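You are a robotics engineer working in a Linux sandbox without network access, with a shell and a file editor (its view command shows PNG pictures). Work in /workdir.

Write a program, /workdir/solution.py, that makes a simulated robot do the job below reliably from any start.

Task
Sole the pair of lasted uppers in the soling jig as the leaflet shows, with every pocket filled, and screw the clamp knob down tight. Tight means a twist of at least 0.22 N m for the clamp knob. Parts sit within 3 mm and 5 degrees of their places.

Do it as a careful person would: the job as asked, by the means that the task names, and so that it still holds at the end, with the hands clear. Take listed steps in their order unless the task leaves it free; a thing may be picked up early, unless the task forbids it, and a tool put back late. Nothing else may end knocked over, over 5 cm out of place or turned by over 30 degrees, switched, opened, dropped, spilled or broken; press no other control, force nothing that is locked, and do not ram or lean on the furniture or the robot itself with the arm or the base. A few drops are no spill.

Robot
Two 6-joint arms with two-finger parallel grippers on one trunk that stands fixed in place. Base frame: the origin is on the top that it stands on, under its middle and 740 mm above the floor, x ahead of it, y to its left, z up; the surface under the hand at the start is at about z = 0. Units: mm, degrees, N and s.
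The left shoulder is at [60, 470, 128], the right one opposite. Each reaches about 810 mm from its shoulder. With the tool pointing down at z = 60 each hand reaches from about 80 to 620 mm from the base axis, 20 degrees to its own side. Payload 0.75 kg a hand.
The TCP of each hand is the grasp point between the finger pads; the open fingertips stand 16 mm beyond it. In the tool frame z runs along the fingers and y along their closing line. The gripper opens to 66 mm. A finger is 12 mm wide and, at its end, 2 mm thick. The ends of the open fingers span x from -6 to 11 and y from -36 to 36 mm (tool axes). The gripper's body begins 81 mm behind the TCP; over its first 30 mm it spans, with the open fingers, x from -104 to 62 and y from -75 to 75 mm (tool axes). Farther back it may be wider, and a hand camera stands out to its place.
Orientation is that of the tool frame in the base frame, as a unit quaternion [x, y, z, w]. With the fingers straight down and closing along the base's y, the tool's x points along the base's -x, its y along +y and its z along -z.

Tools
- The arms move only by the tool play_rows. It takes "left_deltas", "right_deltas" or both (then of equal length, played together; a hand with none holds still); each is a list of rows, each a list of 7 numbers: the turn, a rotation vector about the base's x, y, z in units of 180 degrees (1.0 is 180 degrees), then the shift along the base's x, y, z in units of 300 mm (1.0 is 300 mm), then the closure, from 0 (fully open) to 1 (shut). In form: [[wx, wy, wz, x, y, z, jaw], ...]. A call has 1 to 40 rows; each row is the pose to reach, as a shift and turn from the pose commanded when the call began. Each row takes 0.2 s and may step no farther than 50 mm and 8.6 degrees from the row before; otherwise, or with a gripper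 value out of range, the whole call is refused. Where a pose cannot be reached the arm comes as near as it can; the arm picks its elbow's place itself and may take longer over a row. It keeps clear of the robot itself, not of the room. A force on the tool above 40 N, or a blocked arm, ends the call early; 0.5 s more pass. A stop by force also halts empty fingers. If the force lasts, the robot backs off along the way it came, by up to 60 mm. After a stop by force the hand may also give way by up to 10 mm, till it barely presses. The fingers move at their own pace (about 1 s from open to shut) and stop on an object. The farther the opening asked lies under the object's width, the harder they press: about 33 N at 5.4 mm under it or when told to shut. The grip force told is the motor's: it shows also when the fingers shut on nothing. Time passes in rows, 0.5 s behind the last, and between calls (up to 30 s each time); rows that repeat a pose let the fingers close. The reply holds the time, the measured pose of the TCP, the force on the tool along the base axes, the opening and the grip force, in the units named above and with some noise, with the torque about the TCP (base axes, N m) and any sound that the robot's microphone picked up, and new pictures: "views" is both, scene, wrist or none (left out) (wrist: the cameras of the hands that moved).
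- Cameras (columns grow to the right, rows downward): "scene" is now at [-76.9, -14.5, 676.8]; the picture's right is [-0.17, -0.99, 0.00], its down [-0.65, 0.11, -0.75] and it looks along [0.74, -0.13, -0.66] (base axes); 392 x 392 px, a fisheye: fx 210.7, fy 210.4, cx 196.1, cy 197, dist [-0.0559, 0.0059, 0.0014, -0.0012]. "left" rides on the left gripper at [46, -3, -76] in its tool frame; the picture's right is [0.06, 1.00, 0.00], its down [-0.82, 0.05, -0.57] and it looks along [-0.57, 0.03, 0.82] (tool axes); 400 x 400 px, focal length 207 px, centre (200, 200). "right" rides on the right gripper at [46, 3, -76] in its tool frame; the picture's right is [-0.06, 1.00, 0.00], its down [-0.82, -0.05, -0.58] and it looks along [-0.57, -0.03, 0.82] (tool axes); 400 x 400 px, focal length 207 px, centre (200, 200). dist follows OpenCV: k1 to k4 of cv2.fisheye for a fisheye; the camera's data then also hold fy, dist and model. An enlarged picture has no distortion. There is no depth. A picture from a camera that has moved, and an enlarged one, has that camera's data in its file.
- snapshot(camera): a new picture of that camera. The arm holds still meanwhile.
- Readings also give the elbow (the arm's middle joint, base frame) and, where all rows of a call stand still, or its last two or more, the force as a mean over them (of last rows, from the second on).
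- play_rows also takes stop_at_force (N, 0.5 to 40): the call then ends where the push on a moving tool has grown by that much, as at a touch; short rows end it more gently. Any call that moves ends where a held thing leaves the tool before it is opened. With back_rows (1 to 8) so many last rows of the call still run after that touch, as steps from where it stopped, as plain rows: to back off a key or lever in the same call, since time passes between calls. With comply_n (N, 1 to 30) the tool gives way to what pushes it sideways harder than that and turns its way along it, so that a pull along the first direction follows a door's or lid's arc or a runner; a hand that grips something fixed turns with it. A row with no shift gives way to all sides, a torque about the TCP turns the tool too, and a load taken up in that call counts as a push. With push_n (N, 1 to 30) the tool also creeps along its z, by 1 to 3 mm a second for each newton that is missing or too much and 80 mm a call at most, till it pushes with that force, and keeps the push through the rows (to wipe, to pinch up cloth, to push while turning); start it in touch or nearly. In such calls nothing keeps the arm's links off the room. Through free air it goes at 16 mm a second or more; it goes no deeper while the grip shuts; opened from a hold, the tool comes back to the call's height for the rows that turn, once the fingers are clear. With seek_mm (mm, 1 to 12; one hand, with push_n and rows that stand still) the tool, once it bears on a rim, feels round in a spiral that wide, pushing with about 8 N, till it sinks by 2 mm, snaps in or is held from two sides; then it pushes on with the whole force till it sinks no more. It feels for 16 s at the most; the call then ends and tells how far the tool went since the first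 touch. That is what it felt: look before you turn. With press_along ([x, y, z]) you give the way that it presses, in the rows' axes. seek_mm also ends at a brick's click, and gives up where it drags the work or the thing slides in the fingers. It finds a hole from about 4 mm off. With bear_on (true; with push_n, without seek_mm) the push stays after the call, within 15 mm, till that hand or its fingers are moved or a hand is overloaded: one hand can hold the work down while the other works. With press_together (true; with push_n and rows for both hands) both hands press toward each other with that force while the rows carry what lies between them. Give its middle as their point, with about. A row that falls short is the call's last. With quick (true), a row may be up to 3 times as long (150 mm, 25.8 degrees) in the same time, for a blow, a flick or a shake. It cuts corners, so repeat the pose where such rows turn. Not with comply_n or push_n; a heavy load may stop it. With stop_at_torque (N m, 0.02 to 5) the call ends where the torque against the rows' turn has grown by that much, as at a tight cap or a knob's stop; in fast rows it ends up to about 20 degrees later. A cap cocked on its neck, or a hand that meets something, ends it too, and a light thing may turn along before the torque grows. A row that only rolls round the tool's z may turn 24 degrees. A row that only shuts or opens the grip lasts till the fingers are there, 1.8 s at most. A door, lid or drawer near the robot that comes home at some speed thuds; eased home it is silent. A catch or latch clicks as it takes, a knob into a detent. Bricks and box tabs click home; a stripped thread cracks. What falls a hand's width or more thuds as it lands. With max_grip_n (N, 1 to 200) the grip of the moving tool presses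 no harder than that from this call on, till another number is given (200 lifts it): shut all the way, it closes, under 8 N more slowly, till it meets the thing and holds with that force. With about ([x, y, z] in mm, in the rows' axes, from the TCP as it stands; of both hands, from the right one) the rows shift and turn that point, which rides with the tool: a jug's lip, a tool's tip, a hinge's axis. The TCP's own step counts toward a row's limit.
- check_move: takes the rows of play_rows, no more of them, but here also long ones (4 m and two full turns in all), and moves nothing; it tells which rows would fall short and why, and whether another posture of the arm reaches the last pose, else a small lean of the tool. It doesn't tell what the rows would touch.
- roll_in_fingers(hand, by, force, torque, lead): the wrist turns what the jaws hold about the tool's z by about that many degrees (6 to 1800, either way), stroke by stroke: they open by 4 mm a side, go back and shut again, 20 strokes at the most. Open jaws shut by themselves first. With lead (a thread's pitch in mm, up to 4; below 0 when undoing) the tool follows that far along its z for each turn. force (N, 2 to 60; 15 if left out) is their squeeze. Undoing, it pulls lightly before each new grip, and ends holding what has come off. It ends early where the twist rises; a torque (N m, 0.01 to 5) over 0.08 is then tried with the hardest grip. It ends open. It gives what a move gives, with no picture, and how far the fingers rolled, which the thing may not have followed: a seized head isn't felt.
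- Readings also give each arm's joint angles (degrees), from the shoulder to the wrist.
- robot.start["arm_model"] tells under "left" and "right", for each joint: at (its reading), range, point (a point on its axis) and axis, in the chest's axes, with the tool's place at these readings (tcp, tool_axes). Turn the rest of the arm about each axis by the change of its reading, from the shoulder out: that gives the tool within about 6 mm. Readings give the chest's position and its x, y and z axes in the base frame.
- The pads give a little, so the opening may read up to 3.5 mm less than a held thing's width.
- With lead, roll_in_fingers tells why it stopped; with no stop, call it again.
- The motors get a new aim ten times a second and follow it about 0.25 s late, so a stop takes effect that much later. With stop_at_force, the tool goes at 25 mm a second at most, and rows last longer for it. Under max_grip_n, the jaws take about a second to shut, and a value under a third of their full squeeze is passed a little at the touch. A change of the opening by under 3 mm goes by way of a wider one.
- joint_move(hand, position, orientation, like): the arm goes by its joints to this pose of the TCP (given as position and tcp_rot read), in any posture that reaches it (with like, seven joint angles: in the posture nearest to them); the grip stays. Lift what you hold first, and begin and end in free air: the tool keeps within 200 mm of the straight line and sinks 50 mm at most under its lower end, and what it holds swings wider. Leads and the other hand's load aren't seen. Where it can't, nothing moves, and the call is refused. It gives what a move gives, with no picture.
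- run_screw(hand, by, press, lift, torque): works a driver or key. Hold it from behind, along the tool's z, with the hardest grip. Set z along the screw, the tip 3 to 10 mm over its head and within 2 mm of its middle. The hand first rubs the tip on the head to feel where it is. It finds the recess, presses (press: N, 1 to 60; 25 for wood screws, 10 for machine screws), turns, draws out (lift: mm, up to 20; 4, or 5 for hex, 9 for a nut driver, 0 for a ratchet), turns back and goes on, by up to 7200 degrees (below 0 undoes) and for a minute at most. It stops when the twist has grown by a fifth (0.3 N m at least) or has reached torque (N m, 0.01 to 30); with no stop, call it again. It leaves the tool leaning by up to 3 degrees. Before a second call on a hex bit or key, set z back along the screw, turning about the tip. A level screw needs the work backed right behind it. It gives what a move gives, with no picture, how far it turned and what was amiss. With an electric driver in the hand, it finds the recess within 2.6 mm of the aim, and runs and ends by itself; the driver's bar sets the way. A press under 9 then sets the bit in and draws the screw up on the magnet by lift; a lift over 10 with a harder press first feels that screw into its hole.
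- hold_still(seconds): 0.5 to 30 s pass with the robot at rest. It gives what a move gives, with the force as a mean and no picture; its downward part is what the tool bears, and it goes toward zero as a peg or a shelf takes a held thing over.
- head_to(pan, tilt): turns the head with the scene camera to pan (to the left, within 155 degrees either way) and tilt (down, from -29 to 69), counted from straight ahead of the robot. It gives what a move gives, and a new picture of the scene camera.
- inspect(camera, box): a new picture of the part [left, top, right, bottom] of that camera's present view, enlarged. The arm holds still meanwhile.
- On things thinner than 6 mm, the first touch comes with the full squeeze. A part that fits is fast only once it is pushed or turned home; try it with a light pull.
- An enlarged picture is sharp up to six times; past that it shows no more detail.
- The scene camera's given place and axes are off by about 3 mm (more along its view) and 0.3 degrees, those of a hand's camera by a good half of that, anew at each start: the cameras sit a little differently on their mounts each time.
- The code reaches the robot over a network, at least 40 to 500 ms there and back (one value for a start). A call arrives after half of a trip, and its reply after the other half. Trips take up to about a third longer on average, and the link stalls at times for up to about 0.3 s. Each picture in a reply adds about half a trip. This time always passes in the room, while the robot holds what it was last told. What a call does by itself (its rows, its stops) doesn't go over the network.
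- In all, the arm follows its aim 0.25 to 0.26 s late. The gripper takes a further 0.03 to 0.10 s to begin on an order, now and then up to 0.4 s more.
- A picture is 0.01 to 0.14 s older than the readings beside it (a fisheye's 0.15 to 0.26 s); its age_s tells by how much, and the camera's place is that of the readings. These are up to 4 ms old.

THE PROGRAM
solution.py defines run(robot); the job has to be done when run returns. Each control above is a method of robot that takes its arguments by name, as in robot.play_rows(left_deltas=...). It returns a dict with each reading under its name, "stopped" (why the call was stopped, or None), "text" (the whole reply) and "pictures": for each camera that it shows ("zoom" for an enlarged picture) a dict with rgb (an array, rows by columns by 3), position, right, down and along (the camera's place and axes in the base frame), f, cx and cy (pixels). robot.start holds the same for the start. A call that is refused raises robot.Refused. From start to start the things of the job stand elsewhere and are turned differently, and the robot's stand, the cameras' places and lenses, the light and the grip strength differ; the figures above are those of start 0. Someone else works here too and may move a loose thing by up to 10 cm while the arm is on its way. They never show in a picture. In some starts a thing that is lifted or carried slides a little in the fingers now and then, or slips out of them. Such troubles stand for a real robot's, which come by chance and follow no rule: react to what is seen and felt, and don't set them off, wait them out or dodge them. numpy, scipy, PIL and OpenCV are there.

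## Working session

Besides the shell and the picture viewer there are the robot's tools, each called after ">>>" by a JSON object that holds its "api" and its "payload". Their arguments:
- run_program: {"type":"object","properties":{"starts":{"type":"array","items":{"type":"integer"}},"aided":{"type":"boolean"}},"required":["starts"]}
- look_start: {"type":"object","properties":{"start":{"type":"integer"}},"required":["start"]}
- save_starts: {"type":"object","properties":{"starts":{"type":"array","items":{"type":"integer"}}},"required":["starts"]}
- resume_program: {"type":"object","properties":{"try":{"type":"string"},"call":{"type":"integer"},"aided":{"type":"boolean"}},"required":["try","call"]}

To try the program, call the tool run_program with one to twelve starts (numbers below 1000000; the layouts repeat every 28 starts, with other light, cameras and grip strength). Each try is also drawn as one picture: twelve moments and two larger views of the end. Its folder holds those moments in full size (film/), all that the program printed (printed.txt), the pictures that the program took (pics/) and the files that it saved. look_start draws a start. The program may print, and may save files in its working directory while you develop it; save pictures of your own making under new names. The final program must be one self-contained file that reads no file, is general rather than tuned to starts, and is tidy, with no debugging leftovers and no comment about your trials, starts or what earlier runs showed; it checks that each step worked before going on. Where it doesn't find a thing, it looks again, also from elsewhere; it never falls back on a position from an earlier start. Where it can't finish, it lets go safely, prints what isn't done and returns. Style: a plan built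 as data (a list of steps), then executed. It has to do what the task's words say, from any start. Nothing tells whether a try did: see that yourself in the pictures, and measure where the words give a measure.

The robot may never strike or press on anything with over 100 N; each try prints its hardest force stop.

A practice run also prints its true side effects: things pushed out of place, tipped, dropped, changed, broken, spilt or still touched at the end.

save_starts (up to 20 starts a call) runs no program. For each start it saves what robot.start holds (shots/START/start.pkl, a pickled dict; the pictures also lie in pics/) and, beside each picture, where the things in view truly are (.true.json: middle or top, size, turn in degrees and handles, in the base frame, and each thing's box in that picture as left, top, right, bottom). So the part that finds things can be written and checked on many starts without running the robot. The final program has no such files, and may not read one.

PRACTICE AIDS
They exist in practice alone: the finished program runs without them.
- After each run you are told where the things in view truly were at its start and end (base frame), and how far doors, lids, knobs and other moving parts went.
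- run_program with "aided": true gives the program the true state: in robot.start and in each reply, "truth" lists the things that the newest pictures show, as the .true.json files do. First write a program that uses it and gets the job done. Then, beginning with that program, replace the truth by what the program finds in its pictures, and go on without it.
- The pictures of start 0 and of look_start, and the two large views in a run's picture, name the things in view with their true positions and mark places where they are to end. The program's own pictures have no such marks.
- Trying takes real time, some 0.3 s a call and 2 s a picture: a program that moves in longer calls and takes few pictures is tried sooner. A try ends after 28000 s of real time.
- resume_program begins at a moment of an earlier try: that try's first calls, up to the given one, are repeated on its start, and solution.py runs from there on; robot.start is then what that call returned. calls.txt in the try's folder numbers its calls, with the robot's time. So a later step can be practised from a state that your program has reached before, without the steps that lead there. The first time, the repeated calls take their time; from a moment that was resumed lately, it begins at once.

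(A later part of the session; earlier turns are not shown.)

```bash
cd /workdir && cat src/c_arm.py; cat mk.py; cat x_knob.py; cat x_caught.py
```

```text
# ---------------------------------------------------------------- the arms

SIDES = {'left': 1, 'right': -1}
DOWN = turn('y', 180)
FULL_GAP = 66.0
CAMERA_MOUNT = {'left': twist([46.78, -2.82, -75.81, -28.09, -26.41, 83.66]),
                'right': twist([46.60, 2.91, -76.05, -26.84, -28.53, 90.24])}


def closure_for(gap):
    return float(np.clip(1 - gap / FULL_GAP, 0, 1))


class Trouble(Exception):
    """A step did not go as it should."""


class Arm:
    """One arm: its kinematics, the estimate of its errors, and moves that make up for joint friction."""

    UPPER_ARM, BEND, FOREARM, HAND = 305.85, 11.23, 300.0, 199.8
    SAG = np.array([0.0, 0.175, 0.13, 0.6, 0.4, 0.0])
    FRICTION = np.array([0.11, 1.12, 0.25, 0.14, 0.15, 0.17])
    ERROR_SPREAD = [1.5, 1.0, 1.0, 4.0, 4.0, 4.0, 9.0, 5.0, 5.0, 0.5, 0.5, 0.3, 0.06, 0.06, 0.4, 0.4]
    MOUNT_SPREAD = [1.2, 1.2, 3.0, 0.2, 0.2, 0.2]
    DRIFT_SPREAD = [0.4, 0.4, 0.4, 0.08, 0.08, 0.08]

    def __init__(self, robot, side, belief):
        self.robot, self.side, self.belief = robot, side, belief
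        model = robot.start['arm_model'][side]
        self.shoulder = np.array(model['point'][1]) + np.round(robot.start['chest position'])
        self.sense = np.array([-1, 1, 1, -1, 1, -1.0]) if model['axis'][0][2] < 0 else np.ones(6)
        self.limits = np.array(model['range'])[[0, 1, 3, 4, 5, 6]]
        self.groups = [side + ' errors', side + ' drift', side + ' mount']
        for group, spread in zip(self.groups, (self.ERROR_SPREAD, self.DRIFT_SPREAD, self.MOUNT_SPREAD)):
            belief.reset(group, spread)
        self.heading, self.bias = np.zeros(6), np.zeros(6)
        self.closure, self.synced = 0.0, False
        self.read(robot.start)
        self.aim = self.last_look = self.joints
        self.told_mount = inv(self.forward(self.joints)) @ View(robot.start['pictures'][side]).given

    # kinematics

    def frames(self, joints):
        """The elbow, the wrist and the tool, without errors."""
        q = joints * self.sense
        waist = pose(self.shoulder) @ turn('z', q[0])
        elbow = waist @ turn('y', q[1] + self.BEND) @ shift(z=self.UPPER_ARM)
        wrist = elbow @ turn('y', q[2] - self.BEND) @ shift(z=self.FOREARM) @ turn('z', q[3])
        return elbow, wrist, wrist @ turn('y', q[4]) @ turn('z', q[5]) @ shift(z=self.HAND)

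    def forward(self, joints):
        return self.frames(joints)[2]

    def inverse(self, T):
        wrist = T[:3, 3] - T[:3, 2] * self.HAND - self.shoulder
        far, a, b = norm(wrist), self.UPPER_ARM, self.FOREARM
        if not 60 < far < a + b - 0.5:
            return None
        waist = np.degrees(np.arctan2(wrist[1], wrist[0]))
        slope = np.degrees(np.arctan2(norm(wrist[:2]), wrist[2]))
        upper = slope - np.degrees(np.arccos((a * a + far * far - b * b) / (2 * a * far)))
        fore = slope + np.degrees(np.arccos((b * b + far * far - a * a) / (2 * b * far)))
        M = (turn('z', waist) @ turn('y', fore)).T[:3, :3] @ T[:3, :3]
        hand = np.degrees([np.arctan2(M[1, 2], M[0, 2]), np.arccos(np.clip(M[2, 2], -1, 1)), np.arctan2(M[2, 1], -M[2, 0])])
        return np.r_[waist, upper - self.BEND, fore - upper + self.BEND, hand] * self.sense

    def gravity(self, joints):
        """Roughly the torque (N m) that the arm's weight puts on each joint."""
        elbow, wrist, tool = self.frames(joints)
        e, w = elbow[:3, 3], wrist[:3, 3]
        hand = w + 80 * tool[:3, 2]
        levers = [0.52 * (e - self.shoulder) + 0.7 * ((e + w) / 2 - self.shoulder) + 0.9 * (hand - self.shoulder),
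                  0.35 * (w - e) + 0.9 * (hand - e), 0.9 * (hand - w), 0.9 * (hand - w)]
        axes = [elbow[:3, 1], elbow[:3, 1], wrist[:3, 2], wrist[:3, 1]]
        torques = [9.81e-3 * (lever[0] * axis[1] - lever[1] * axis[0]) for lever, axis in zip(levers, axes)]
        return np.r_[0, torques, 0] * self.sense

    def _errors(self, joints, values):
        errors = values[self.groups[0]]
        offsets = errors[:6] + np.r_[0, errors[12:], 0] * self.gravity(joints)
        return offsets, pose(self.shoulder) @ twist(errors[6:12]) @ pose(-self.shoulder), twist(values[self.groups[1]])

    def pose(self, values=None, joints=None):
        """Where the tool truly is, as far as known."""
        joints = self.joints if joints is None else joints
        offsets, base, drift = self._errors(joints, values or self.belief)
        return base @ self.forward(joints + offsets) @ drift

    def mount(self, values=None):
        return CAMERA_MOUNT[self.side] @ twist((values or self.belief)[self.groups[2]])

    def solve(self, T):
        """The joint readings that truly put the tool at T, or None."""
        _, base, drift = self._errors(self.joints, self.belief)
        joints = self.inverse(inv(base) @ T @ inv(drift))
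        return None if joints is None else joints - self._errors(joints, self.belief)[0]

    def slack(self, joints):
        """How many degrees these joints keep from their limits and from a straight elbow or wrist."""
        if joints is None:
            return -99.0
        inside = np.minimum(joints - self.limits[:, 0], self.limits[:, 1] - joints).min()
        return min(inside - 4, joints[2] - self.BEND - 10, joints[4] - 10, 100 - abs(joints[3]))

    # readings

    def read(self, reply):
        side = self.side
        joints = np.array(reply[side + '_joint angles'])[[0, 1, 3, 4, 5, 6]]
        told = pose(reply[side + '_position'], Rotation.from_quat(reply[side + '_tcp_rot']).as_matrix())
        weights = 1 / np.array([0.12, 0.12, 0.12, 0.1, 0.1, 0.1])
        miss = [untwist(inv(told) @ self.forward(joints + step)) * weights for step in np.vstack([np.zeros(6), np.eye(6) * 0.1])]
        J = (np.array(miss[1:]) - miss[0]).T / 0.1
        self.joints = joints - np.linalg.solve(J.T @ J + np.eye(6) / 0.05 ** 2, J.T @ miss[0])
        self.gap = reply[side + '_finger_gap']
        self.grip = reply[side + '_finger_force']  #dev
        self.force = np.array(reply.get(side + '_mean force', reply[side + '_wrist_force']))
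        self.twist = -np.dot(reply[side + '_torque'], told[:3, 2])
        self.reply = reply

    # moves

    def _aims(self, path):
        """What to command so that the joints follow this path in spite of sag and friction."""
        before, aims = self.joints, []
        for joints in path:
            moving = np.abs(joints - before) > 0.12
            self.heading = np.where(moving, np.sign(joints - before), self.heading)
            before = np.where(moving, joints, before)
            aims.append(joints - self._lag(joints))
        return aims

    def _lag(self, joints):
        return self.SAG * self.gravity(joints) - self.FRICTION * self.heading + self.bias

    def _steps(self, before, aim):
        """Joint aims from before (left out) to aim, close enough together for rows."""
        step = untwist(inv(self.forward(before)) @ self.forward(aim))
        if norm(step[:3]) < 48 and norm(step[3:]) < 8.3 and np.abs(aim - before).max() < 30:
            return [aim]
        return self._steps(before, (before + aim) / 2) + self._steps((before + aim) / 2, aim)

    def _rows(self, aims, closure):
        start, spin, rows = self.forward(self.aim), np.zeros(3), []
        for T in map(self.forward, aims):
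            short = untwist(T @ inv(start))[3:]
            spin = min(short, short - 360 * unit(short), key=lambda turned: norm(turned - spin))
            rows.append([*(spin / 180), *((T - start)[:3, 3] / 300), closure])
        return {self.side + '_deltas': np.array(rows).tolist()}

    def over(self, T, height):
        """The pose that much higher than T; close to the shoulder, which overhangs, it also lies farther out."""
        away = T[:2, 3] - self.shoulder[:2]
        return shift(*height * np.clip((170 - norm(away)) / 65, 0, 1) * unit(away), height) @ T

    def barred(self, T, gap):
        """Whether the robot keeps the tool from coming down to T, or a little beyond, as too near to its own body."""
        for post, far in ((self.shoulder[:2], 235), (np.zeros(2), 150)):
            if norm(post - T[:2, 3]) < far:
                stages = [self.over(shift(z=12) @ T, z) for z in (78, 33, 0)] + [shift(z=-3) @ T]
                descent = [self.solve(shift(*(3 * unit(post - T[:2, 3]))) @ stage) for stage in stages]
                if any(joints is None for joints in descent):
                    return True
                path = [*np.linspace(self.joints, descent[0], 7)[1:], *descent[1:]]
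                answer = self.robot.check_move(**self._rows([joints - self._lag(joints) for joints in path], closure_for(gap)))
                return bool(re.search(r'fall short: row [\d, ]*[6-9]', answer['text']))
        return False

    def send(self, aims, **options):
        """Play joint aims as rows."""
        aims = [step for before, aim in zip([self.aim] + aims, aims) for step in self._steps(before, aim)]
        for first in range(0, len(aims), 40):
            chunk = aims[first:first + 40]
            self.read(self.robot.play_rows(**self._rows(chunk, self.closure), **options))
            self.aim = chunk[-1]
            behind = norm((self.forward(self.joints) - self.forward(self.aim))[:3, 3])
            if self.reply['stopped'] or behind > 45 or 'out of reach' in self.reply['text']:
                self.aim, self.synced = self.joints, False
                raise Trouble('the move ended early: ' + str(self.reply['stopped'] or 'the arm fell short'))

    def follow(self, path, learn=True, **options):
        """Go through these joint readings."""
        self.send(self._aims(path), **options)
        if learn:
            self.bias += np.clip(0.5 * (self.joints - self.aim - self._lag(self.joints)), -0.3, 0.3)

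    def jump(self, joints):
        """Go by the joints, in free air; this also makes the commanded pose known."""
        aim = self._aims([joints])[0]
        T = self.forward(aim)
        like = np.insert(aim, 2, 0.0).tolist()
        self.read(self.robot.joint_move(hand=self.side, position=T[:3, 3].tolist(), like=like,
                                        orientation=Rotation.from_matrix(T[:3, :3]).as_quat().tolist()))
        self.aim, self.synced = aim, True

    def line(self, goal, step=25.0, start=None):
        """The joints along the straight way to a true pose."""
        start = self.pose() if start is None else start
        way, spin = goal[:3, 3] - start[:3, 3], untwist(goal @ inv(start))[3:]
        count = int(max(norm(way) / step, norm(spin) / 6)) + 1
        shares = np.arange(1, count + 1) / count
        path = [self.solve(pose(start[:3, 3] + s * way, (twist([0, 0, 0, *(s * spin)]) @ start)[:3, :3])) for s in shares]
        if min(map(self.slack, path)) < -4:
            raise Trouble('the pose is out of reach')
        return path

    def go(self, goal, step=25.0, **options):
        self.follow(self.line(goal, step), **options)

    def come_down(self, goal, across, upright=1.6):
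        """Sink slowly to a true pose. Friction spoils short moves back, so a miss is made good from above."""
        for tries_left in (3, 2, 1, 0):
            self.go(goal, 4.0)
            miss = self.pose()[:3, 3] - goal[:3, 3]
            astray = norm(miss[:2]) > across or miss[2] < -upright
            if not tries_left or not astray and miss[2] < upright:
                break
            if astray:
                self.go(shift(z=9) @ goal, 5.0, learn=False)

    def wiggle_in(self, above, inside, home, radius, push, pace=0.8):
        """Sink from above to home while the waist and the wrist sway the tool in small circles, widest till inside.

        Then press down by so many mm of command, and ease off again.
        """
        lead, sinking, rest = self.line(above, 3.0), self.line(inside, pace / radius, above), self.line(home, 1.5, inside)
        path = np.array(lead + sinking + rest + rest[-1:])
        here = self.forward(sinking[0])[:2, 3]
        J = np.array([self.forward(sinking[0] + step)[:2, 3] - here for step in 0.1 * np.eye(6)]).T / 0.1
        free_joints = np.diag([1, 0, 0, 0.3, 1, 0])
        sway = free_joints @ J.T @ inv(J @ free_joints @ J.T)
        for k in range(len(sinking) + len(rest) - 1):
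            size, phase = min(1.0, (k + 1) / 4) if k < len(sinking) else 0.5, k * 2 * np.pi / 6
            path[len(lead) + k] += size * (radius * sway @ [np.cos(phase), np.sin(phase)] + np.eye(6)[5] * 0.7 * np.sin(0.7 * phase))
        aims = self._aims(path)
        inward = 0.26 * unit(self.shoulder[:2] - home[:2, 3])
        down = self.solve(shift(*inward, -1) @ home) - rest[-1]
        self.send([*aims, *(aims[-1] + down * push * share for share in (0.5, 1, 1, 1, 0.5, 0) if push)])

    def roll(self, degrees, pace, **options):
        """Turn the last joint alone, clockwise as seen along the tool."""
        count = int(abs(degrees) / pace + 0.99)
        self.send([self.aim + np.eye(6)[5] * self.sense * degrees * (k + 1) / count for k in range(count)], **options)

    def set_gap(self, gap):
        self.closure = closure_for(gap)
        self.send([self.aim])

    # pictures

    def view(self):
        """A picture of the hand's camera."""
        view = View(self.robot.snapshot(camera=self.side)['pictures'][self.side])
        joints = self.inverse(view.given @ inv(self.told_mount))
        if joints is not None and np.abs(wrap(joints - self.joints)).max() < 1:
            self.joints = self.joints + wrap(joints - self.joints)
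        self.belief.fade(self.groups[1], np.exp(-norm(self.joints - self.last_look) / 40), self.DRIFT_SPREAD)
        self.last_look = self.joints
        return view

    def camera(self, values=None):
        return self.pose(values) @ self.mount(values)
import sys,glob,re
# mk.py [extra file | python statement]... -> solution.py from src/*.py ; without t_dev.py the indented debug prints are dropped
s=''.join(open(f).read() for f in sorted(glob.glob('src/*.py')))
if 't_dev.py' not in sys.argv: s=re.sub(r"(?m)^ +print\(f?'  .*\n|^.*#dev\n",'',s)
import base64
for e in sys.argv[1:]: s+='\nRESUME='+repr(base64.b64encode(open(e,'rb').read()))+'\n' if e.endswith('.pkl') else '\n\n'+(open(e).read() if e.endswith('.py') else e+'\n')
open('solution.py','w').write(s); compile(s,'solution.py','exec'); print(len(s.splitlines()),'lines')
def _run(robot):
    job = Job(robot); job.prepare()
    job.carry_out(PLAN[-1])
    knob = job.placed['clamp knob']; ground = job.scene.ground(knob)
    opts = []
    for arm in job.arms:
        for lean in range(-8, 9, 2):
            R = DOWN @ turn('y', lean); tool = shift(z=10) @ R @ shift(z=-11)
            for t in ANY_TURN:
                T = knob.pose() @ turn('z', t) @ tool; j = arm.solve(T)
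                c = station_cost(arm, ground, hand_points(46), T, 15)
                if c < np.inf: opts.append((c + abs(lean) + abs(j[5] * arm.sense[5] + 90) / 60, arm, tool, t, lean))
    c, arm, tool, t, lean = min(opts, key=lambda o: o[0]); print('choice', round(c, 1), arm.side, t, lean, arm.limits[5], arm.sense)
    goal = lambda h=0: shift(z=h) @ knob.pose() @ turn('z', t) @ tool
    arm.closure = 1 - 48 / 66
    job.travel(arm, goal(22)); job.observe(arm, [knob]); arm.go(goal(), 4); arm.settle(goal(), 1, 1.2, 3); job.observe(arm, [knob], least=0)
    def rep(tag):
        tq = arm.reply[arm.side + '_torque']
        print(f' {tag} j6 {arm.joints[5]:.1f} aim {arm.aim[5]:.1f} tq {np.dot(tq, arm.forward(arm.joints)[:3, 2]):.2f} gap {arm.gap} grip {arm.grip} p {arm.pose()[:3, 3] - knob.pose()[:3, 3]} F {arm.force} t {robot.clock:.0f}')
    e6 = np.eye(6)[5] * arm.sense[5]
    for stroke in range(3):
        arm.set_gap(0); rep('shut')
        for k in range(4):
            arm.send([arm.aim + 45 * e6]); rep('turn')
        arm.set_gap(46); rep('open')
        arm.send([arm.aim - 180 * e6]); rep('back')
        knob.loosen([0, 0, 2, 0, 0, 0]); job.observe(arm, [knob], least=0); print('knob', knob.pose()[:3, 3])
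    for k in range(2):
        r = job.robot.roll_in_fingers(hand=arm.side, by=540, lead=1.5, torque=0.35); arm.read(r); rep('roll')
        print({k: v for k, v in r.items() if k not in ('text', 'pictures') and not k.startswith(('left', 'right', 'chest', 'head'))})
        knob.loosen([0, 0, 3, 0, 0, 0]); job.observe(arm, [knob], least=0); print('knob', knob.pose()[:3, 3])
def _truth(rep):
    t = rep.get('truth') or []
    t = t.get('things', t) if isinstance(t, dict) else t
    return [(x['name'][:5], x.get('centre'), x.get('tilt')) for x in t if isinstance(x, dict) and ('knob' in x.get('name', '') or 'bar' in x.get('name', ''))]
def _run(robot):
    last = {}
    snap = robot.snapshot
    def snapshot(**k):
        last['rep'] = snap(**k); return last['rep']
    robot.snapshot = snapshot
    print('keys', list(robot.start))
    start = dict(robot.hold_still(seconds=0.5)); start.setdefault('chest position', [0, 0, 128]); start['arm_model'] = robot.start.get('arm_model', _MODEL)
    start['pictures'] = {s: robot.snapshot(camera=s)['pictures'][s] for s in ('right', 'left')}
    cv2.imwrite('at721.png', start['pictures']['left']['rgb'][..., ::-1])
    print('at 721', _truth(last['rep']), start['left_position'], start['left_finger_gap'], start['right_finger_gap'])
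    robot.start = start
    job = Job(robot); arm = job.arms[0]; arm.closure = 1.0
    side = unit(arm.forward(arm.joints)[:3, 1] * [1, 1, 0])
    for d in (5, -10, 5):
        r = robot.play_rows(left_deltas=[[0, 0, 0, *(side * d * s / 300), 1.0] for s in (0.25, 0.5, 0.75, 1)])
        robot.snapshot(camera='left'); print('raw', d, r['left_position'], r['left_wrist_force'], _truth(last['rep']))
    arm.read(robot.play_rows(left_deltas=[[0, 0, 0, 0, 0, z / 300, 1.0] for z in (10, 20, 30, 40)])); arm.aim = arm.joints
    arm.jump(arm.solve(shift(270, 236, 230) @ DOWN)); arm.go(shift(270, 236, 50) @ DOWN); arm.go(shift(270, 236, 16) @ DOWN, 4); arm.set_gap(66); arm.go(shift(270, 236, 150) @ DOWN)
    scene = job.scene
    for a in job.arms: a.jump(job.rest(a))
    views = scene.tiles(); scene.settle_in(scene.jig, flat(408, -21, 0, 0), views[4:5], scene.head_camera, []); scene.leaflet.put(flat(541, -29, 0, -2.5), lying(1, 1)); print('jig', scene.jig.pose()[:3, 3])
    steps = [s for s in PLAN if s.kind]
    for s, p in zip(steps[:-1], scene.parts):
        p.put(s.seat, [0.7, 0.7, 0.3, 0.2, 0.2, 0.6], job.placed[s.base]); p.done = True; job.placed[s.name] = p
    for p in scene.parts[:-1]:
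        if any(job.placed.get(s.name) is p and s.side == 'right' for s in steps): p.loosen(free(3, 3))
    scene.find_parts(views, scene.head_camera, ['head'])
    for a in job.arms: job.calibrate(a)
    step = steps[-1]; STATE['step'] = 'knob'
    for rnd in range(2):
      try:
        if rnd: job.failed_holds = {(job.arms[0], id(g)) for g in grasps(KNOB)}
        part, choice, spot = job.choose(step); job.pick(part, choice)
        arm, base, entry = choice.arm, job.placed[step.base], step.entry
        seat = step.seat @ turn('z', choice.place_turn)
        goal = lambda h: shift(z=h) @ base.pose() @ seat @ inv(part.local())
        def observe(slide):
            part.loosen(free(slide, 0)); job.observe(arm, [part, base], least=0.2)
        where = lambda: untwist(inv(base.pose() @ seat) @ part.pose())[:3].round(1)
        job.travel(arm, goal(entry + 30)); observe(1.0)
        for probe, lat in ((0, 0), (0, 0), (2, 0), (-2, 0), (3.5, 0), (-3.5, 0), (5, 0), (-5, 0), (7, 0), (-7, 0), (1, 0), (-1, 0)):
            arm.go(goal(entry + 7), 8); observe(0.5)
            print('HOVER', where(), _truth(last['rep']), 'stop', round(entry - carry(inv(part.local()), FINGERTIP)[:, 2].min(), 1))
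            aside = unit(arm.pose()[:3, 0] * [1, 1, 0]) * probe
            arm.wiggle_in(*(shift(*aside) @ goal(h) for h in (entry + 2, entry - 6, -2.5)), 1.8, 4, 0.8)
            observe(0.5); print('PROBE', probe, where(), arm.force, _truth(last['rep']))
            rest = arm.aim; here = arm.forward(arm.joints)[:2, 3]
            J = np.array([arm.forward(arm.joints + s)[:2, 3] - here for s in 0.1 * np.eye(6)]).T / 0.1
            W = np.diag([1, 0, 0, 0.3, 1, 0]); sway = W @ J.T @ inv(J @ W @ J.T)
            for axis in (1, 0):
                way = sway @ unit(arm.pose()[:2, axis])
                for d in (5, -5):
                    arm.send(list(np.linspace(arm.aim, rest + d * way, 6)[1:])); blind = where(); observe(0.3)
                    print('  SWAY', 'xy'[axis], d, blind, where(), arm.force, _truth(last['rep'])[-1:])
                arm.send(list(np.linspace(arm.aim, rest, 4)[1:]))
            observe(0.3); print('  AFTER', where(), _truth(last['rep']))
        arm.go(goal(entry + 15), 8)
        job.lay_down(part, min((flat(230, 0, 0, t) for t in ANY_TURN), key=lambda s: station_cost(arm, scene.ground(part), hand_points(45), s @ inv(part.local()), 30)))
      except Trouble as e:
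        print('trouble', e); job.clear_hands(); job.survey()
    job.clear_hands()
```

```bash
cd /workdir && cat m_kn4.py; python m_kn4.py 038 040 041 045 2>&1 | tail -70; grep -n "THREAD_START\|STUD_TOP\|BAR_SEAT\|^KNOB\|^BAR" src/d_shapes.py; cat t_dev.py; ls runs | tail -30
```

```text
import glob,re,sys
for f in sorted(sum((glob.glob(f'runs/{p}_*/out.txt') for p in sys.argv[1:]),[])):
    s=open(f).read()
    if '== tightening' not in s: continue
    t=s[s.index('== tightening'):]
    w=re.findall(r'wrench (\w)\w+ (\S+)',t)[0]
    o=[]
    for z0,F,n,tq,rel,kz,z1 in re.findall(r'gap 0.0 -> \S+ \S+ z (\S+) F \[(.*?)\]\n(?:  STOP.*\n|   tw.*\n)*   stroke (\d+) (\S+) \[(.*?)\] (\S+)\n  gap \S+ -> \S+ \S+ z (\S+)',t):
        r=[float(x) for x in rel.split()]; z=r[2]+float(kz)
        o.append('%.0f%+.1f%+.1f'%(float(z0)-float(kz),z-float(z0),float(z1)-z)+('' if int(n)>295 else f'/{n}'))
    print(f[5:17],w[0],w[1][:3],len(o),' '.join(o))
038_start28/ l 0.0 8 26-0.1+0.2 25-0.7+0.5 25-0.5+0.1 25-1.0+0.3 24-0.7+0.4 23-1.3-0.2 24-1.1-0.3 24-0.6+0.9/156
038_start33/ r 0.9 8 22-1.1-0.8 24-0.1+1.2 24-0.1+0.7 24+0.0+3.8 25-0.0+0.1 26-0.2+0.5 24-0.2+3.0 24+0.0+0.8/129
038_start35/ l 0.0 8 25-1.1-1.4 26-0.5+0.4 25-0.7+0.1 25-1.1+0.0 26-1.4-0.1 25-1.5-0.8 23-1.0-0.3 22-0.3-0.0/115
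038_start37/ r 0.0 8 24-1.0-0.2 25-0.9+4.3 26-0.7+0.2 25-0.7+0.4 25-0.7+2.8 26-0.9+0.5 26-0.7+0.1 25-0.6+1.0/108
038_start38/ r 0.0 8 24-0.4-0.3 24-0.9+0.4 25-1.1-0.2 25-0.6+1.0 24-0.4+0.5 24-1.4-0.2 25-1.2-0.3 23-0.7+1.0/168
038_start42/ r 0.0 8 25-1.0-0.0 25-0.7+0.3 25-0.8+0.4 27-1.1+1.6 26-0.7+0.5 26-0.5+1.3 25-0.8+0.3 28-0.1+0.3/132
038_start43/ r 0.9 8 23-1.4+0.1 25-0.2+0.3 24-0.6+0.2 24-0.9-0.0 24-1.3+0.0 30-0.3+0.0 24-1.3-0.2 26-0.3-0.2/138
038_start45/ l 0.0 8 23-1.0+0.0 24-0.8+0.1 24-0.6+0.2 25-1.5+0.0 25-0.3+0.1 27-0.5+0.1 25-1.5-0.7 24-0.3+0.0/105
038_start46/ r 0.0 8 26-1.1+0.0 25-0.4+0.8 25-1.0+0.1 24-0.9+0.1 23-0.9+0.0 24-0.4-0.2 24-0.7-0.1 25-0.2+0.0/107
038_start47/ r 0.0 8 25+1.5+2.9 24-0.7+1.2 25-0.5+3.2 26+1.4+0.6 26+0.0+2.6 24+1.6+0.4 24-0.5+0.3 26+1.3+1.0/132
040_start29/ r 0.0 9 27+2.7+7.5/213 22-1.0-0.5 24-0.7+4.0 25-1.1+0.3 26-0.4+1.2 25-0.7+0.5 25-0.7+1.7 27-0.6+0.3 25-0.5-1.4/97
040_start30/ r 0.0 8 26-1.3-0.1 25-0.7+0.6 25-0.8+3.8 25-0.8+3.2 26-0.7+3.7 25-0.8+0.3 25-1.0+1.9 25-0.4+0.0/124
040_start31/ r 0.9 8 24-0.4+0.1 25-0.3-0.0 24-0.6+0.2 25-0.5+0.0 24-0.2+0.2 24-0.4+0.0 25-0.2+0.2 27-0.9-0.9/132
040_start32/ l 0.0 9 26+3.2+0.4 26-0.8+0.0 25-0.7+0.4 25-0.9+0.3 25-0.8+0.5 25-0.6+0.2 26-0.6+0.5 25-0.7+1.1 25-0.2-0.2/127
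040_start34/ r 0.9 11 24+3.9-2.9 27+9.9+1.2 24+5.2+4.3 25+0.0+0.1 25-0.3+0.4 25-0.5+0.5 26-0.3+0.2 25-0.2+0.4 25-0.3+0.3 24-0.5+0.1 26-0.2+0.2/107
040_start39/ r 0.0 8 23-1.1-0.2 24-0.9+0.1 24-0.9+0.1 26-1.4+0.1 24-1.2-0.1 25-0.9+0.1 24-1.2+0.0 25+0.3+0.1/178
040_start41/ r 0.0 8 24-0.3+2.4 25-0.4+2.3 25-0.4+0.0 25-0.5+0.2 25-0.2+0.2 24-0.1+0.7 26-0.5+1.9 25-0.8+0.4/135
040_start44/ l 0.0 8 26-0.5+1.7 26-0.7+0.2 24-0.6+0.3 25-0.6-0.2 25-0.6-0.0 25-0.5+0.7 24-0.6+0.5 25-0.1+1.6/186
040_start56/ l 0.0 8 22-1.1-1.6 23-1.2-0.1 24-1.8-0.2 25-0.6+0.1 24-1.0-0.2 23-1.4-1.2 24-0.3-0.4 23-0.3+0.7/121
040_start58/ r 0.0 8 25-1.2-0.2 24-0.4+0.2 24-0.5+0.7 23-0.3+0.3 23-0.5+0.7 24-0.2+0.9 25-0.5+8.4 26-0.3+0.3/111
040_start59/ r 0.0 9 24+9.3-1.7 26-0.4+0.1 25-0.7+0.1 25-1.1+0.1 24-0.9+0.2 25-0.9+0.1 25-0.9+0.0 25-0.7+0.1 24-0.5+0.1/233
040_start60/ l 0.0 8 25-1.1-1.0 26-0.9+0.1 24-0.8+0.6 26-0.5+0.2 26-0.8+0.3 25-0.9+1.6 24-0.6+0.7 26+0.1-0.1/130
041_start61/ r 0.9 8 24-1.2-0.2 24-0.2+1.2 25-0.5+6.1 25-0.3+0.9 24-0.1+1.3 26-0.2-0.1 26-0.3+0.8 25-0.2+1.9/116
041_start63/ l 0.0 8 25-0.4+0.2 26-0.9+0.2 25-0.8+0.9 24-1.1-0.4 23-1.1-2.5 24-0.7+0.4 24-1.4-0.3 24-0.7+0.5/197
041_start64/ r 0.0 8 23-1.3-0.1 24-0.6-0.1 24-0.6-0.1 26-0.5+0.1 27-0.6+0.2 25-0.5-0.1 25-0.5+0.1 26-0.4+0.1/109
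041_start66/ r 0.0 9 26+2.6+0.2 26-0.3+0.0 24-0.7+0.5 25-0.8+0.1 27-0.8+1.9 25-0.6-0.5 25-1.2-0.1 26-1.0+0.1 23+0.0+0.1/138
041_start67/ r 0.0 8 25-0.4-0.1 24-1.1+0.2 26-1.4+0.2 24-1.2+0.2 25-1.4+0.2 25-0.8+0.0 24-1.5+0.2 24-0.7+0.0/182
041_start68/ r 0.9 8 23-1.5-0.2 25+0.0+1.1 24-0.4+0.5 26-0.3+0.3 26-0.2+2.0 26-0.2+0.2 25-0.6+0.2 26+0.4+0.0/128
041_start70/ r 0.0 9 24-0.1+0.2 24-0.5+0.4 24-0.9+4.0 26-1.2+0.6 25-0.5-0.1 25-0.9+0.0 25-0.5+0.1 26-0.5+2.4 26-0.1+3.6/103
041_start71/ r 0.0 8 24-1.7-3.0 24+0.0+0.0 25-0.5+0.2 25+0.0-0.1 26-0.5-0.2 24+0.0-0.2 24+0.0-0.2 25+0.6+0.2/154
041_start73/ l 0.0 9 26+3.0-0.7 25-0.8+0.1 24-0.9+0.1 25-0.5+0.2 26-1.7+0.1 27-1.2+0.2 25-1.4-2.6 24-0.3+0.0 25+0.0-0.3/168
041_start74/ r 0.0 8 21-1.3-4.0 25-1.0+0.0 26-0.8+0.3 24-0.5-0.1 25-0.9+0.1 25-0.6+4.2 24-0.5-0.1 26-0.1+0.1/152
041_start75/ r 0.0 8 24-1.0+1.0 25-0.8+0.6 27-1.2+2.2 26-0.9+0.4 25-1.1+0.1 25-0.6+0.8 23-0.8+6.5 24-0.3-0.1/165
045_start65/ r 0.0 8 25-1.0+0.3 24-0.9+1.3 24-1.0+1.6 25-1.0+0.2 25-0.7+0.3 26-0.6+0.4 25-1.0+0.3 25-0.2+0.7/125
045_start69/ r 0.0 8 25-0.7+0.6 30-0.5+4.1 25-0.6+0.2 25-0.8+0.2 26-0.5+3.2 24-0.7+0.2 24-1.0+0.3 25-0.6+0.1/134
045_start72/ l 0.0 8 26-0.9+1.2 25-0.5+1.3 25-0.6+0.8 25-0.5+0.8 25-0.7+1.5 25-0.6+1.3 25-0.4+1.1 24+0.0+1.6/116
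045_start84/ l 0.0 8 26-0.2+0.2 26-0.3+0.1 24-0.4+0.3 25-0.9+0.7 25-0.7+0.9 25-0.8+0.4 25-0.7+0.1 24-0.4+0.7/108
045_start85/ r 0.0 8 26-0.9+2.2 24-1.4-0.4 24-0.6+1.5 24-0.8+5.0 27-1.5+0.0 26+0.4+0.4 25-0.6+4.3 26-0.2-4.4/127
045_start86/ r 0.0 8 24-1.2-3.0 24-0.6+0.3 25-0.9+0.9 23-1.2-1.0 24-1.2+2.1 25-0.8+0.3 24-0.5+0.3 24-0.1+3.3/117
045_start87/ r 0.9 9 25+0.0+0.2 24-0.4+0.0 25-0.2+0.0 26-0.5+0.1 24-0.5+0.2 24+0.0+0.0 26-0.2+0.1 23-0.5+0.9 24-0.1-0.6/52
045_start88/ l 0.0 8 26+0.0+0.3 26-0.5+0.2 25-0.7+0.0 25-0.7+0.5 25-0.9+0.2 24-0.7+0.1 25-1.0+0.3 25-0.7+1.6/198
045_start89/ r 0.9 8 26-1.5+0.1 24-0.6+5.3 24-0.7-0.1 25-0.3+3.2 25-0.7+3.4 27-0.4+2.4 26-0.4+0.2 27-0.2+3.8/127
045_start90/ r 0.0 8 24-1.4-0.3 23-0.8+2.6 24-0.8+0.9 25-0.6+0.3 25-0.7+0.3 25-0.8+4.8 26-0.9+0.1 26-0.3+6.2/130
045_start91/ l 0.0 8 24-1.1-0.5 24-1.1-1.3 25-1.2-0.3 26-0.5+0.3 25-1.3-0.8 25-0.9-0.2 25-1.2-2.0 25-0.1+2.9/141
045_start92/ r 0.0 8 26-1.0+0.1 25-0.4-0.1 26-0.7-0.1 25-1.0+0.2 25-0.5-0.1 25-0.8+0.1 26-0.7+5.6 24-0.1+0.0/158
68:STUD_X, STUD_RADIUS, STUD_TOP = -41.4, 3.8, 151.7
92:BAR_SEAT, THREAD_START = 125.0, 145.0
98:    blocks = [(outline, PLATE_TOP), (circle(STUD_RADIUS + 1, 12, STUD_X), STUD_TOP + 2)]
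112:    rod = prism(circle(STUD_RADIUS, 16, STUD_X), PLATE_TOP, STUD_TOP)
211:BAR = block_kind('press bar', rectangle(155.5, 27.6), 12, 0.3, YELLOW, Colour(-84, 0.55, (-1.2, 0.6)), HALF_TURN, 2.5, 4.7)
212:KNOB = block_kind('clamp knob', circle(17.75), 18, 1.0, None, Colour(None, 0.4, (-4, -0.55)), ANY_TURN, 5, 4.3)
import pickle, time, traceback, copy, builtins
_OUT = []
def print(*a, **k):
    _OUT.append(' '.join(map(str, a)))
np.set_printoptions(precision=2, suppress=True, linewidth=200)
Belief.deviation = lambda self, name: np.sqrt(np.diag(self.covariance)[self.index[name]])
LOG, STATE, _look, _run, _tiles = [], dict(step='prep', n=0), Scene.look, run, Scene.tiles
def _draw(fit, view, text):
    im = cv2.resize(np.clip(view.rgb[..., ::-1], 0, 255).astype(np.uint8), None, fx=1.5, fy=1.5, interpolation=cv2.INTER_CUBIC)
    for e, (f, w) in zip(fit.edges, fit.picks):
        for u, k in zip(e.pixels, w):
            cv2.circle(im, tuple(np.round(((u + .5) * 1.5 - .5) * 16).astype(int)), 14, (0, 255, 0) if k > .4 else (0, 0, 255), -1, cv2.LINE_AA, 4)
    cv2.putText(im, text, (3, 14), 0, .5, (0, 255, 255))
    return im
def look(self, arm, view, focus, *a, **k):
    fit = _look(self, arm, view, focus, *a, **k); STATE['n'] += 1; n = STATE['n']
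    txt = ' '.join(f'{t.name[-11:]}:{fit.score[t]:.2f}/{fit.count[t]:.0f}' for t in focus)
    d = untwist(inv(arm.pose()) @ arm.pose(fit.values))
    if VERBOSE: print(f'  L{n} {txt} sur {fit.surprise:.1f} arm {d[:3].round(1)} own {(fit.values[focus[0].name] - self.belief[focus[0].name]).round(1)}')
    cv2.imwrite(f'L{n:03d}.jpg', _draw(fit, view, f'{n} {STATE["step"]} {txt}'))
    LOG.append(dict(n=n, step=STATE['step'], view={**view.__dict__, 'rgb': view.rgb.astype(np.uint8)}, cam=arm.camera(fit.values), tool=arm.pose(fit.values), gap=arm.gap, side=arm.side, joints=arm.joints,
                    focus=[t.name for t in focus], things={t.name: (t.kind.name, t.pose(fit.values)) for t in self.things()}))
    return fit
def tiles(self):
    v = _tiles(self); LOG.append(dict(n=-1, tiles=[{**t.__dict__, 'rgb': t.rgb.astype(np.uint8)} for t in v])); return v
Scene.look, Scene.tiles = look, tiles
def _wrap(cls, name, after):
    old = getattr(cls, name)
    def new(self, *a, **k):
        r = old(self, *a, **k); after(self, r, *a, **k); return r
    setattr(cls, name, new)
_wrap(Arm, 'set_gap', lambda s, r, g: print(f'  gap {g:.1f} -> {s.gap} {s.grip}N z {s.pose()[2,3]:.1f} F {s.force}'))
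_wrap(Job, 'choose', lambda s, r, step, *a: print(f'  choice {r[0].name} {r[0].pose()[:2,3].round()} {r[1].arm.side} cost {r[1].cost:.1f} w {r[1].grasp.width:.0f} lean {np.degrees(np.arccos(min(1,-r[1].grasp.tool[2,2]))):.0f}', 'RELAY' if r[2] is not None else ''))
def _known(s, r, views, *a):
    print('  found: missing', [p.name for p in s.missing()], 'raised', [(p.name, *p.middle().round().tolist()) for p in s.loose() if p.known and p.middle()[2] > 1])
    if len(views) == 1: STATE['n'] += 1; cv2.imwrite(f'L{STATE["n"]:03d}.jpg', views[0].rgb[..., ::-1].astype(np.uint8)); LOG.append(dict(n=-2, view={**views[0].__dict__, 'rgb': views[0].rgb.astype(np.uint8)}, cam=a[0](views[0], s.belief))); print(f'  L{STATE["n"]} search')
_wrap(Scene, 'find_parts', _known)
_wrap(Job, 'examine', lambda s, r, p: print('  examined', p.name, p.middle().round(1), round(yaw_of(p.pose())), 'tilt', round(tilt_of(p.pose()), 1), s.belief.deviation(p.name)))
class Counting:
    def __init__(s, r): s.r, s.start, s.Refused, s.calls, s.clock = r, r.start, r.Refused, 0, 0
    def __getattr__(s, name):
        def f(**k):
            rep = getattr(s.r, name)(**k); s.calls += 1; s.clock = rep.get('clock', s.clock)
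            for key in rep:
                if 'sound' in key or 'hear' in key: print('  SOUND', rep[key])
            if rep.get('stopped'): print('  STOP', name, rep['stopped'])
            if name == 'play_rows' and 'short' in rep['text']: print('  SHORT', [l for l in rep['text'].split('\n') if 'short' in l])
            return rep
        return f
STOP, TOURS, RESUME, MOVES, VERBOSE = None, (), None, False, True
def _go(s, r, goal, step=25.0, **k):
    if MOVES and step <= 8: print('    go', step, (s.pose()[:3, 3] - goal[:3, 3]).round(1), untwist(s.pose() @ inv(goal))[3:].round(1))
_wrap(Arm, 'go', _go)
def dump(job):
    nm = lambda p: None if p is None else getattr(p, 'name', None) or p.side
    return dict(belief=job.belief.__dict__, calls=job.robot.calls, placed={k: v.name for k, v in job.placed.items()},
                arms=[{k: v for k, v in a.__dict__.items() if k not in ('robot', 'belief', 'reply')} for a in job.arms],
                things={t.name: {**{k: v for k, v in t.__dict__.items() if k not in ('belief', 'kind')}, 'parent': nm(t.parent)} for t in [job.scene.jig, job.scene.leaflet] + job.scene.parts})
def restore(robot, d):
    init = Arm.__init__
    def fake(self, robot, side, belief): self.__dict__.update(d['arms'][side == 'right']); self.robot, self.belief = robot, belief
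    Arm.__init__ = fake; job = Job(robot); Arm.__init__ = init
    job.belief.__dict__.update(d['belief']); T = {t.name: t for t in [job.scene.jig, job.scene.leaflet] + job.scene.parts}; T.update({a.side: a for a in job.arms})
    for n, v in d['things'].items(): T[n].__dict__.update(v); T[n].parent = T.get(v['parent'])
    job.placed = {k: T[v] for k, v in d['placed'].items()}
    return job
def tour(job, step):
    part = job.placed[step.name]; STATE['step'] = 'tour ' + step.name; ground = job.scene.ground()
    for side in ('left', 'right'):
        arm = job.arms[side == 'right']; sign = SIDES[side]; arm.closure = 0.0; n = 0
        c = carry(job.scene.jig.pose(), [-10, 50 * sign, part.pose()[2, 3] + part.kind.height / 2])
        for yaw, lean, bearing, dist in ((0, 5, 0, 200), (90, 10, -90, 200), (-90, 25, -90, 210), (170, 10, -30, 200), (-140, 30, -40, 220), (40, 35, -50, 210), (-40, 20, -40, 190), (130, 25, -60, 220)):
            R = turn('z', sign * bearing) @ turn('y', -lean) @ turn('z', sign * (yaw - bearing)) @ DOWN
            for extra in (0, 30, 60):
                T = shift(*(c - (dist + extra) * carry(R, [-0.12, 0, 0.99]) - carry(R, arm.mount()[:3, 3]))) @ R
                if arm.slack(arm.solve(T)) < 0 or ground.room(carry(shift(z=-10) @ T, hand_points(FULL_GAP))) < 11: continue
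                try: job.travel(arm, T); job.observe(arm, [job.scene.jig], least=0.0)
                except Trouble as e: print(e)
                break
def _step(name):
    old = getattr(Job, name)
    def new(self, step):
        STATE['step'] = step.name; print(f'== {step.name} call {self.robot.calls} t {self.robot.clock:.0f}')
        if step.name == STOP: raise SystemExit
        r = old(self, step)
        if step.name in TOURS: tour(self, step)
        return r
    setattr(Job, name, new)
for _n in {s.action for s in PLAN} - {'clear_hands'}: _step(_n)
def run(robot):
    robot = Counting(robot); t0 = time.time()
    try:
        if RESUME:
            d = pickle.loads(__import__('base64').b64decode(RESUME)); robot.calls = d['calls']; job = restore(robot, d)
            if 'EXPERIMENT' in globals(): EXPERIMENT(job)
            else:
                for step in PLAN:
                    if step.name not in job.placed and not job.carry_out(step): break
                job.clear_hands()
        else: _run(robot)
    except SystemExit: pass
    except Exception: print('CRASH', traceback.format_exc())
    print('END calls', robot.calls, 't', robot.clock, 'real', round(time.time() - t0))
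    pickle.dump(LOG, open('log.pkl', 'wb')); open('out.txt', 'w').write('\n'.join(_OUT) + '\n')
    builtins.print('\n'.join(l[-300:] for l in _OUT if not l.startswith((' ', '==')))[-700:])
046_start20
046_start21
046_start22
046_start23
046_start24
046_start25
046_start26
046_start27
046_start93
046_start94
046_start95
046_start96
047_start22
047_start26
047_start27
049_start22
050_start22
051_start22
052_start100
052_start48
052_start49
052_start50
052_start51
052_start52
052_start53
052_start54
052_start55
052_start97
052_start98
052_start99
```

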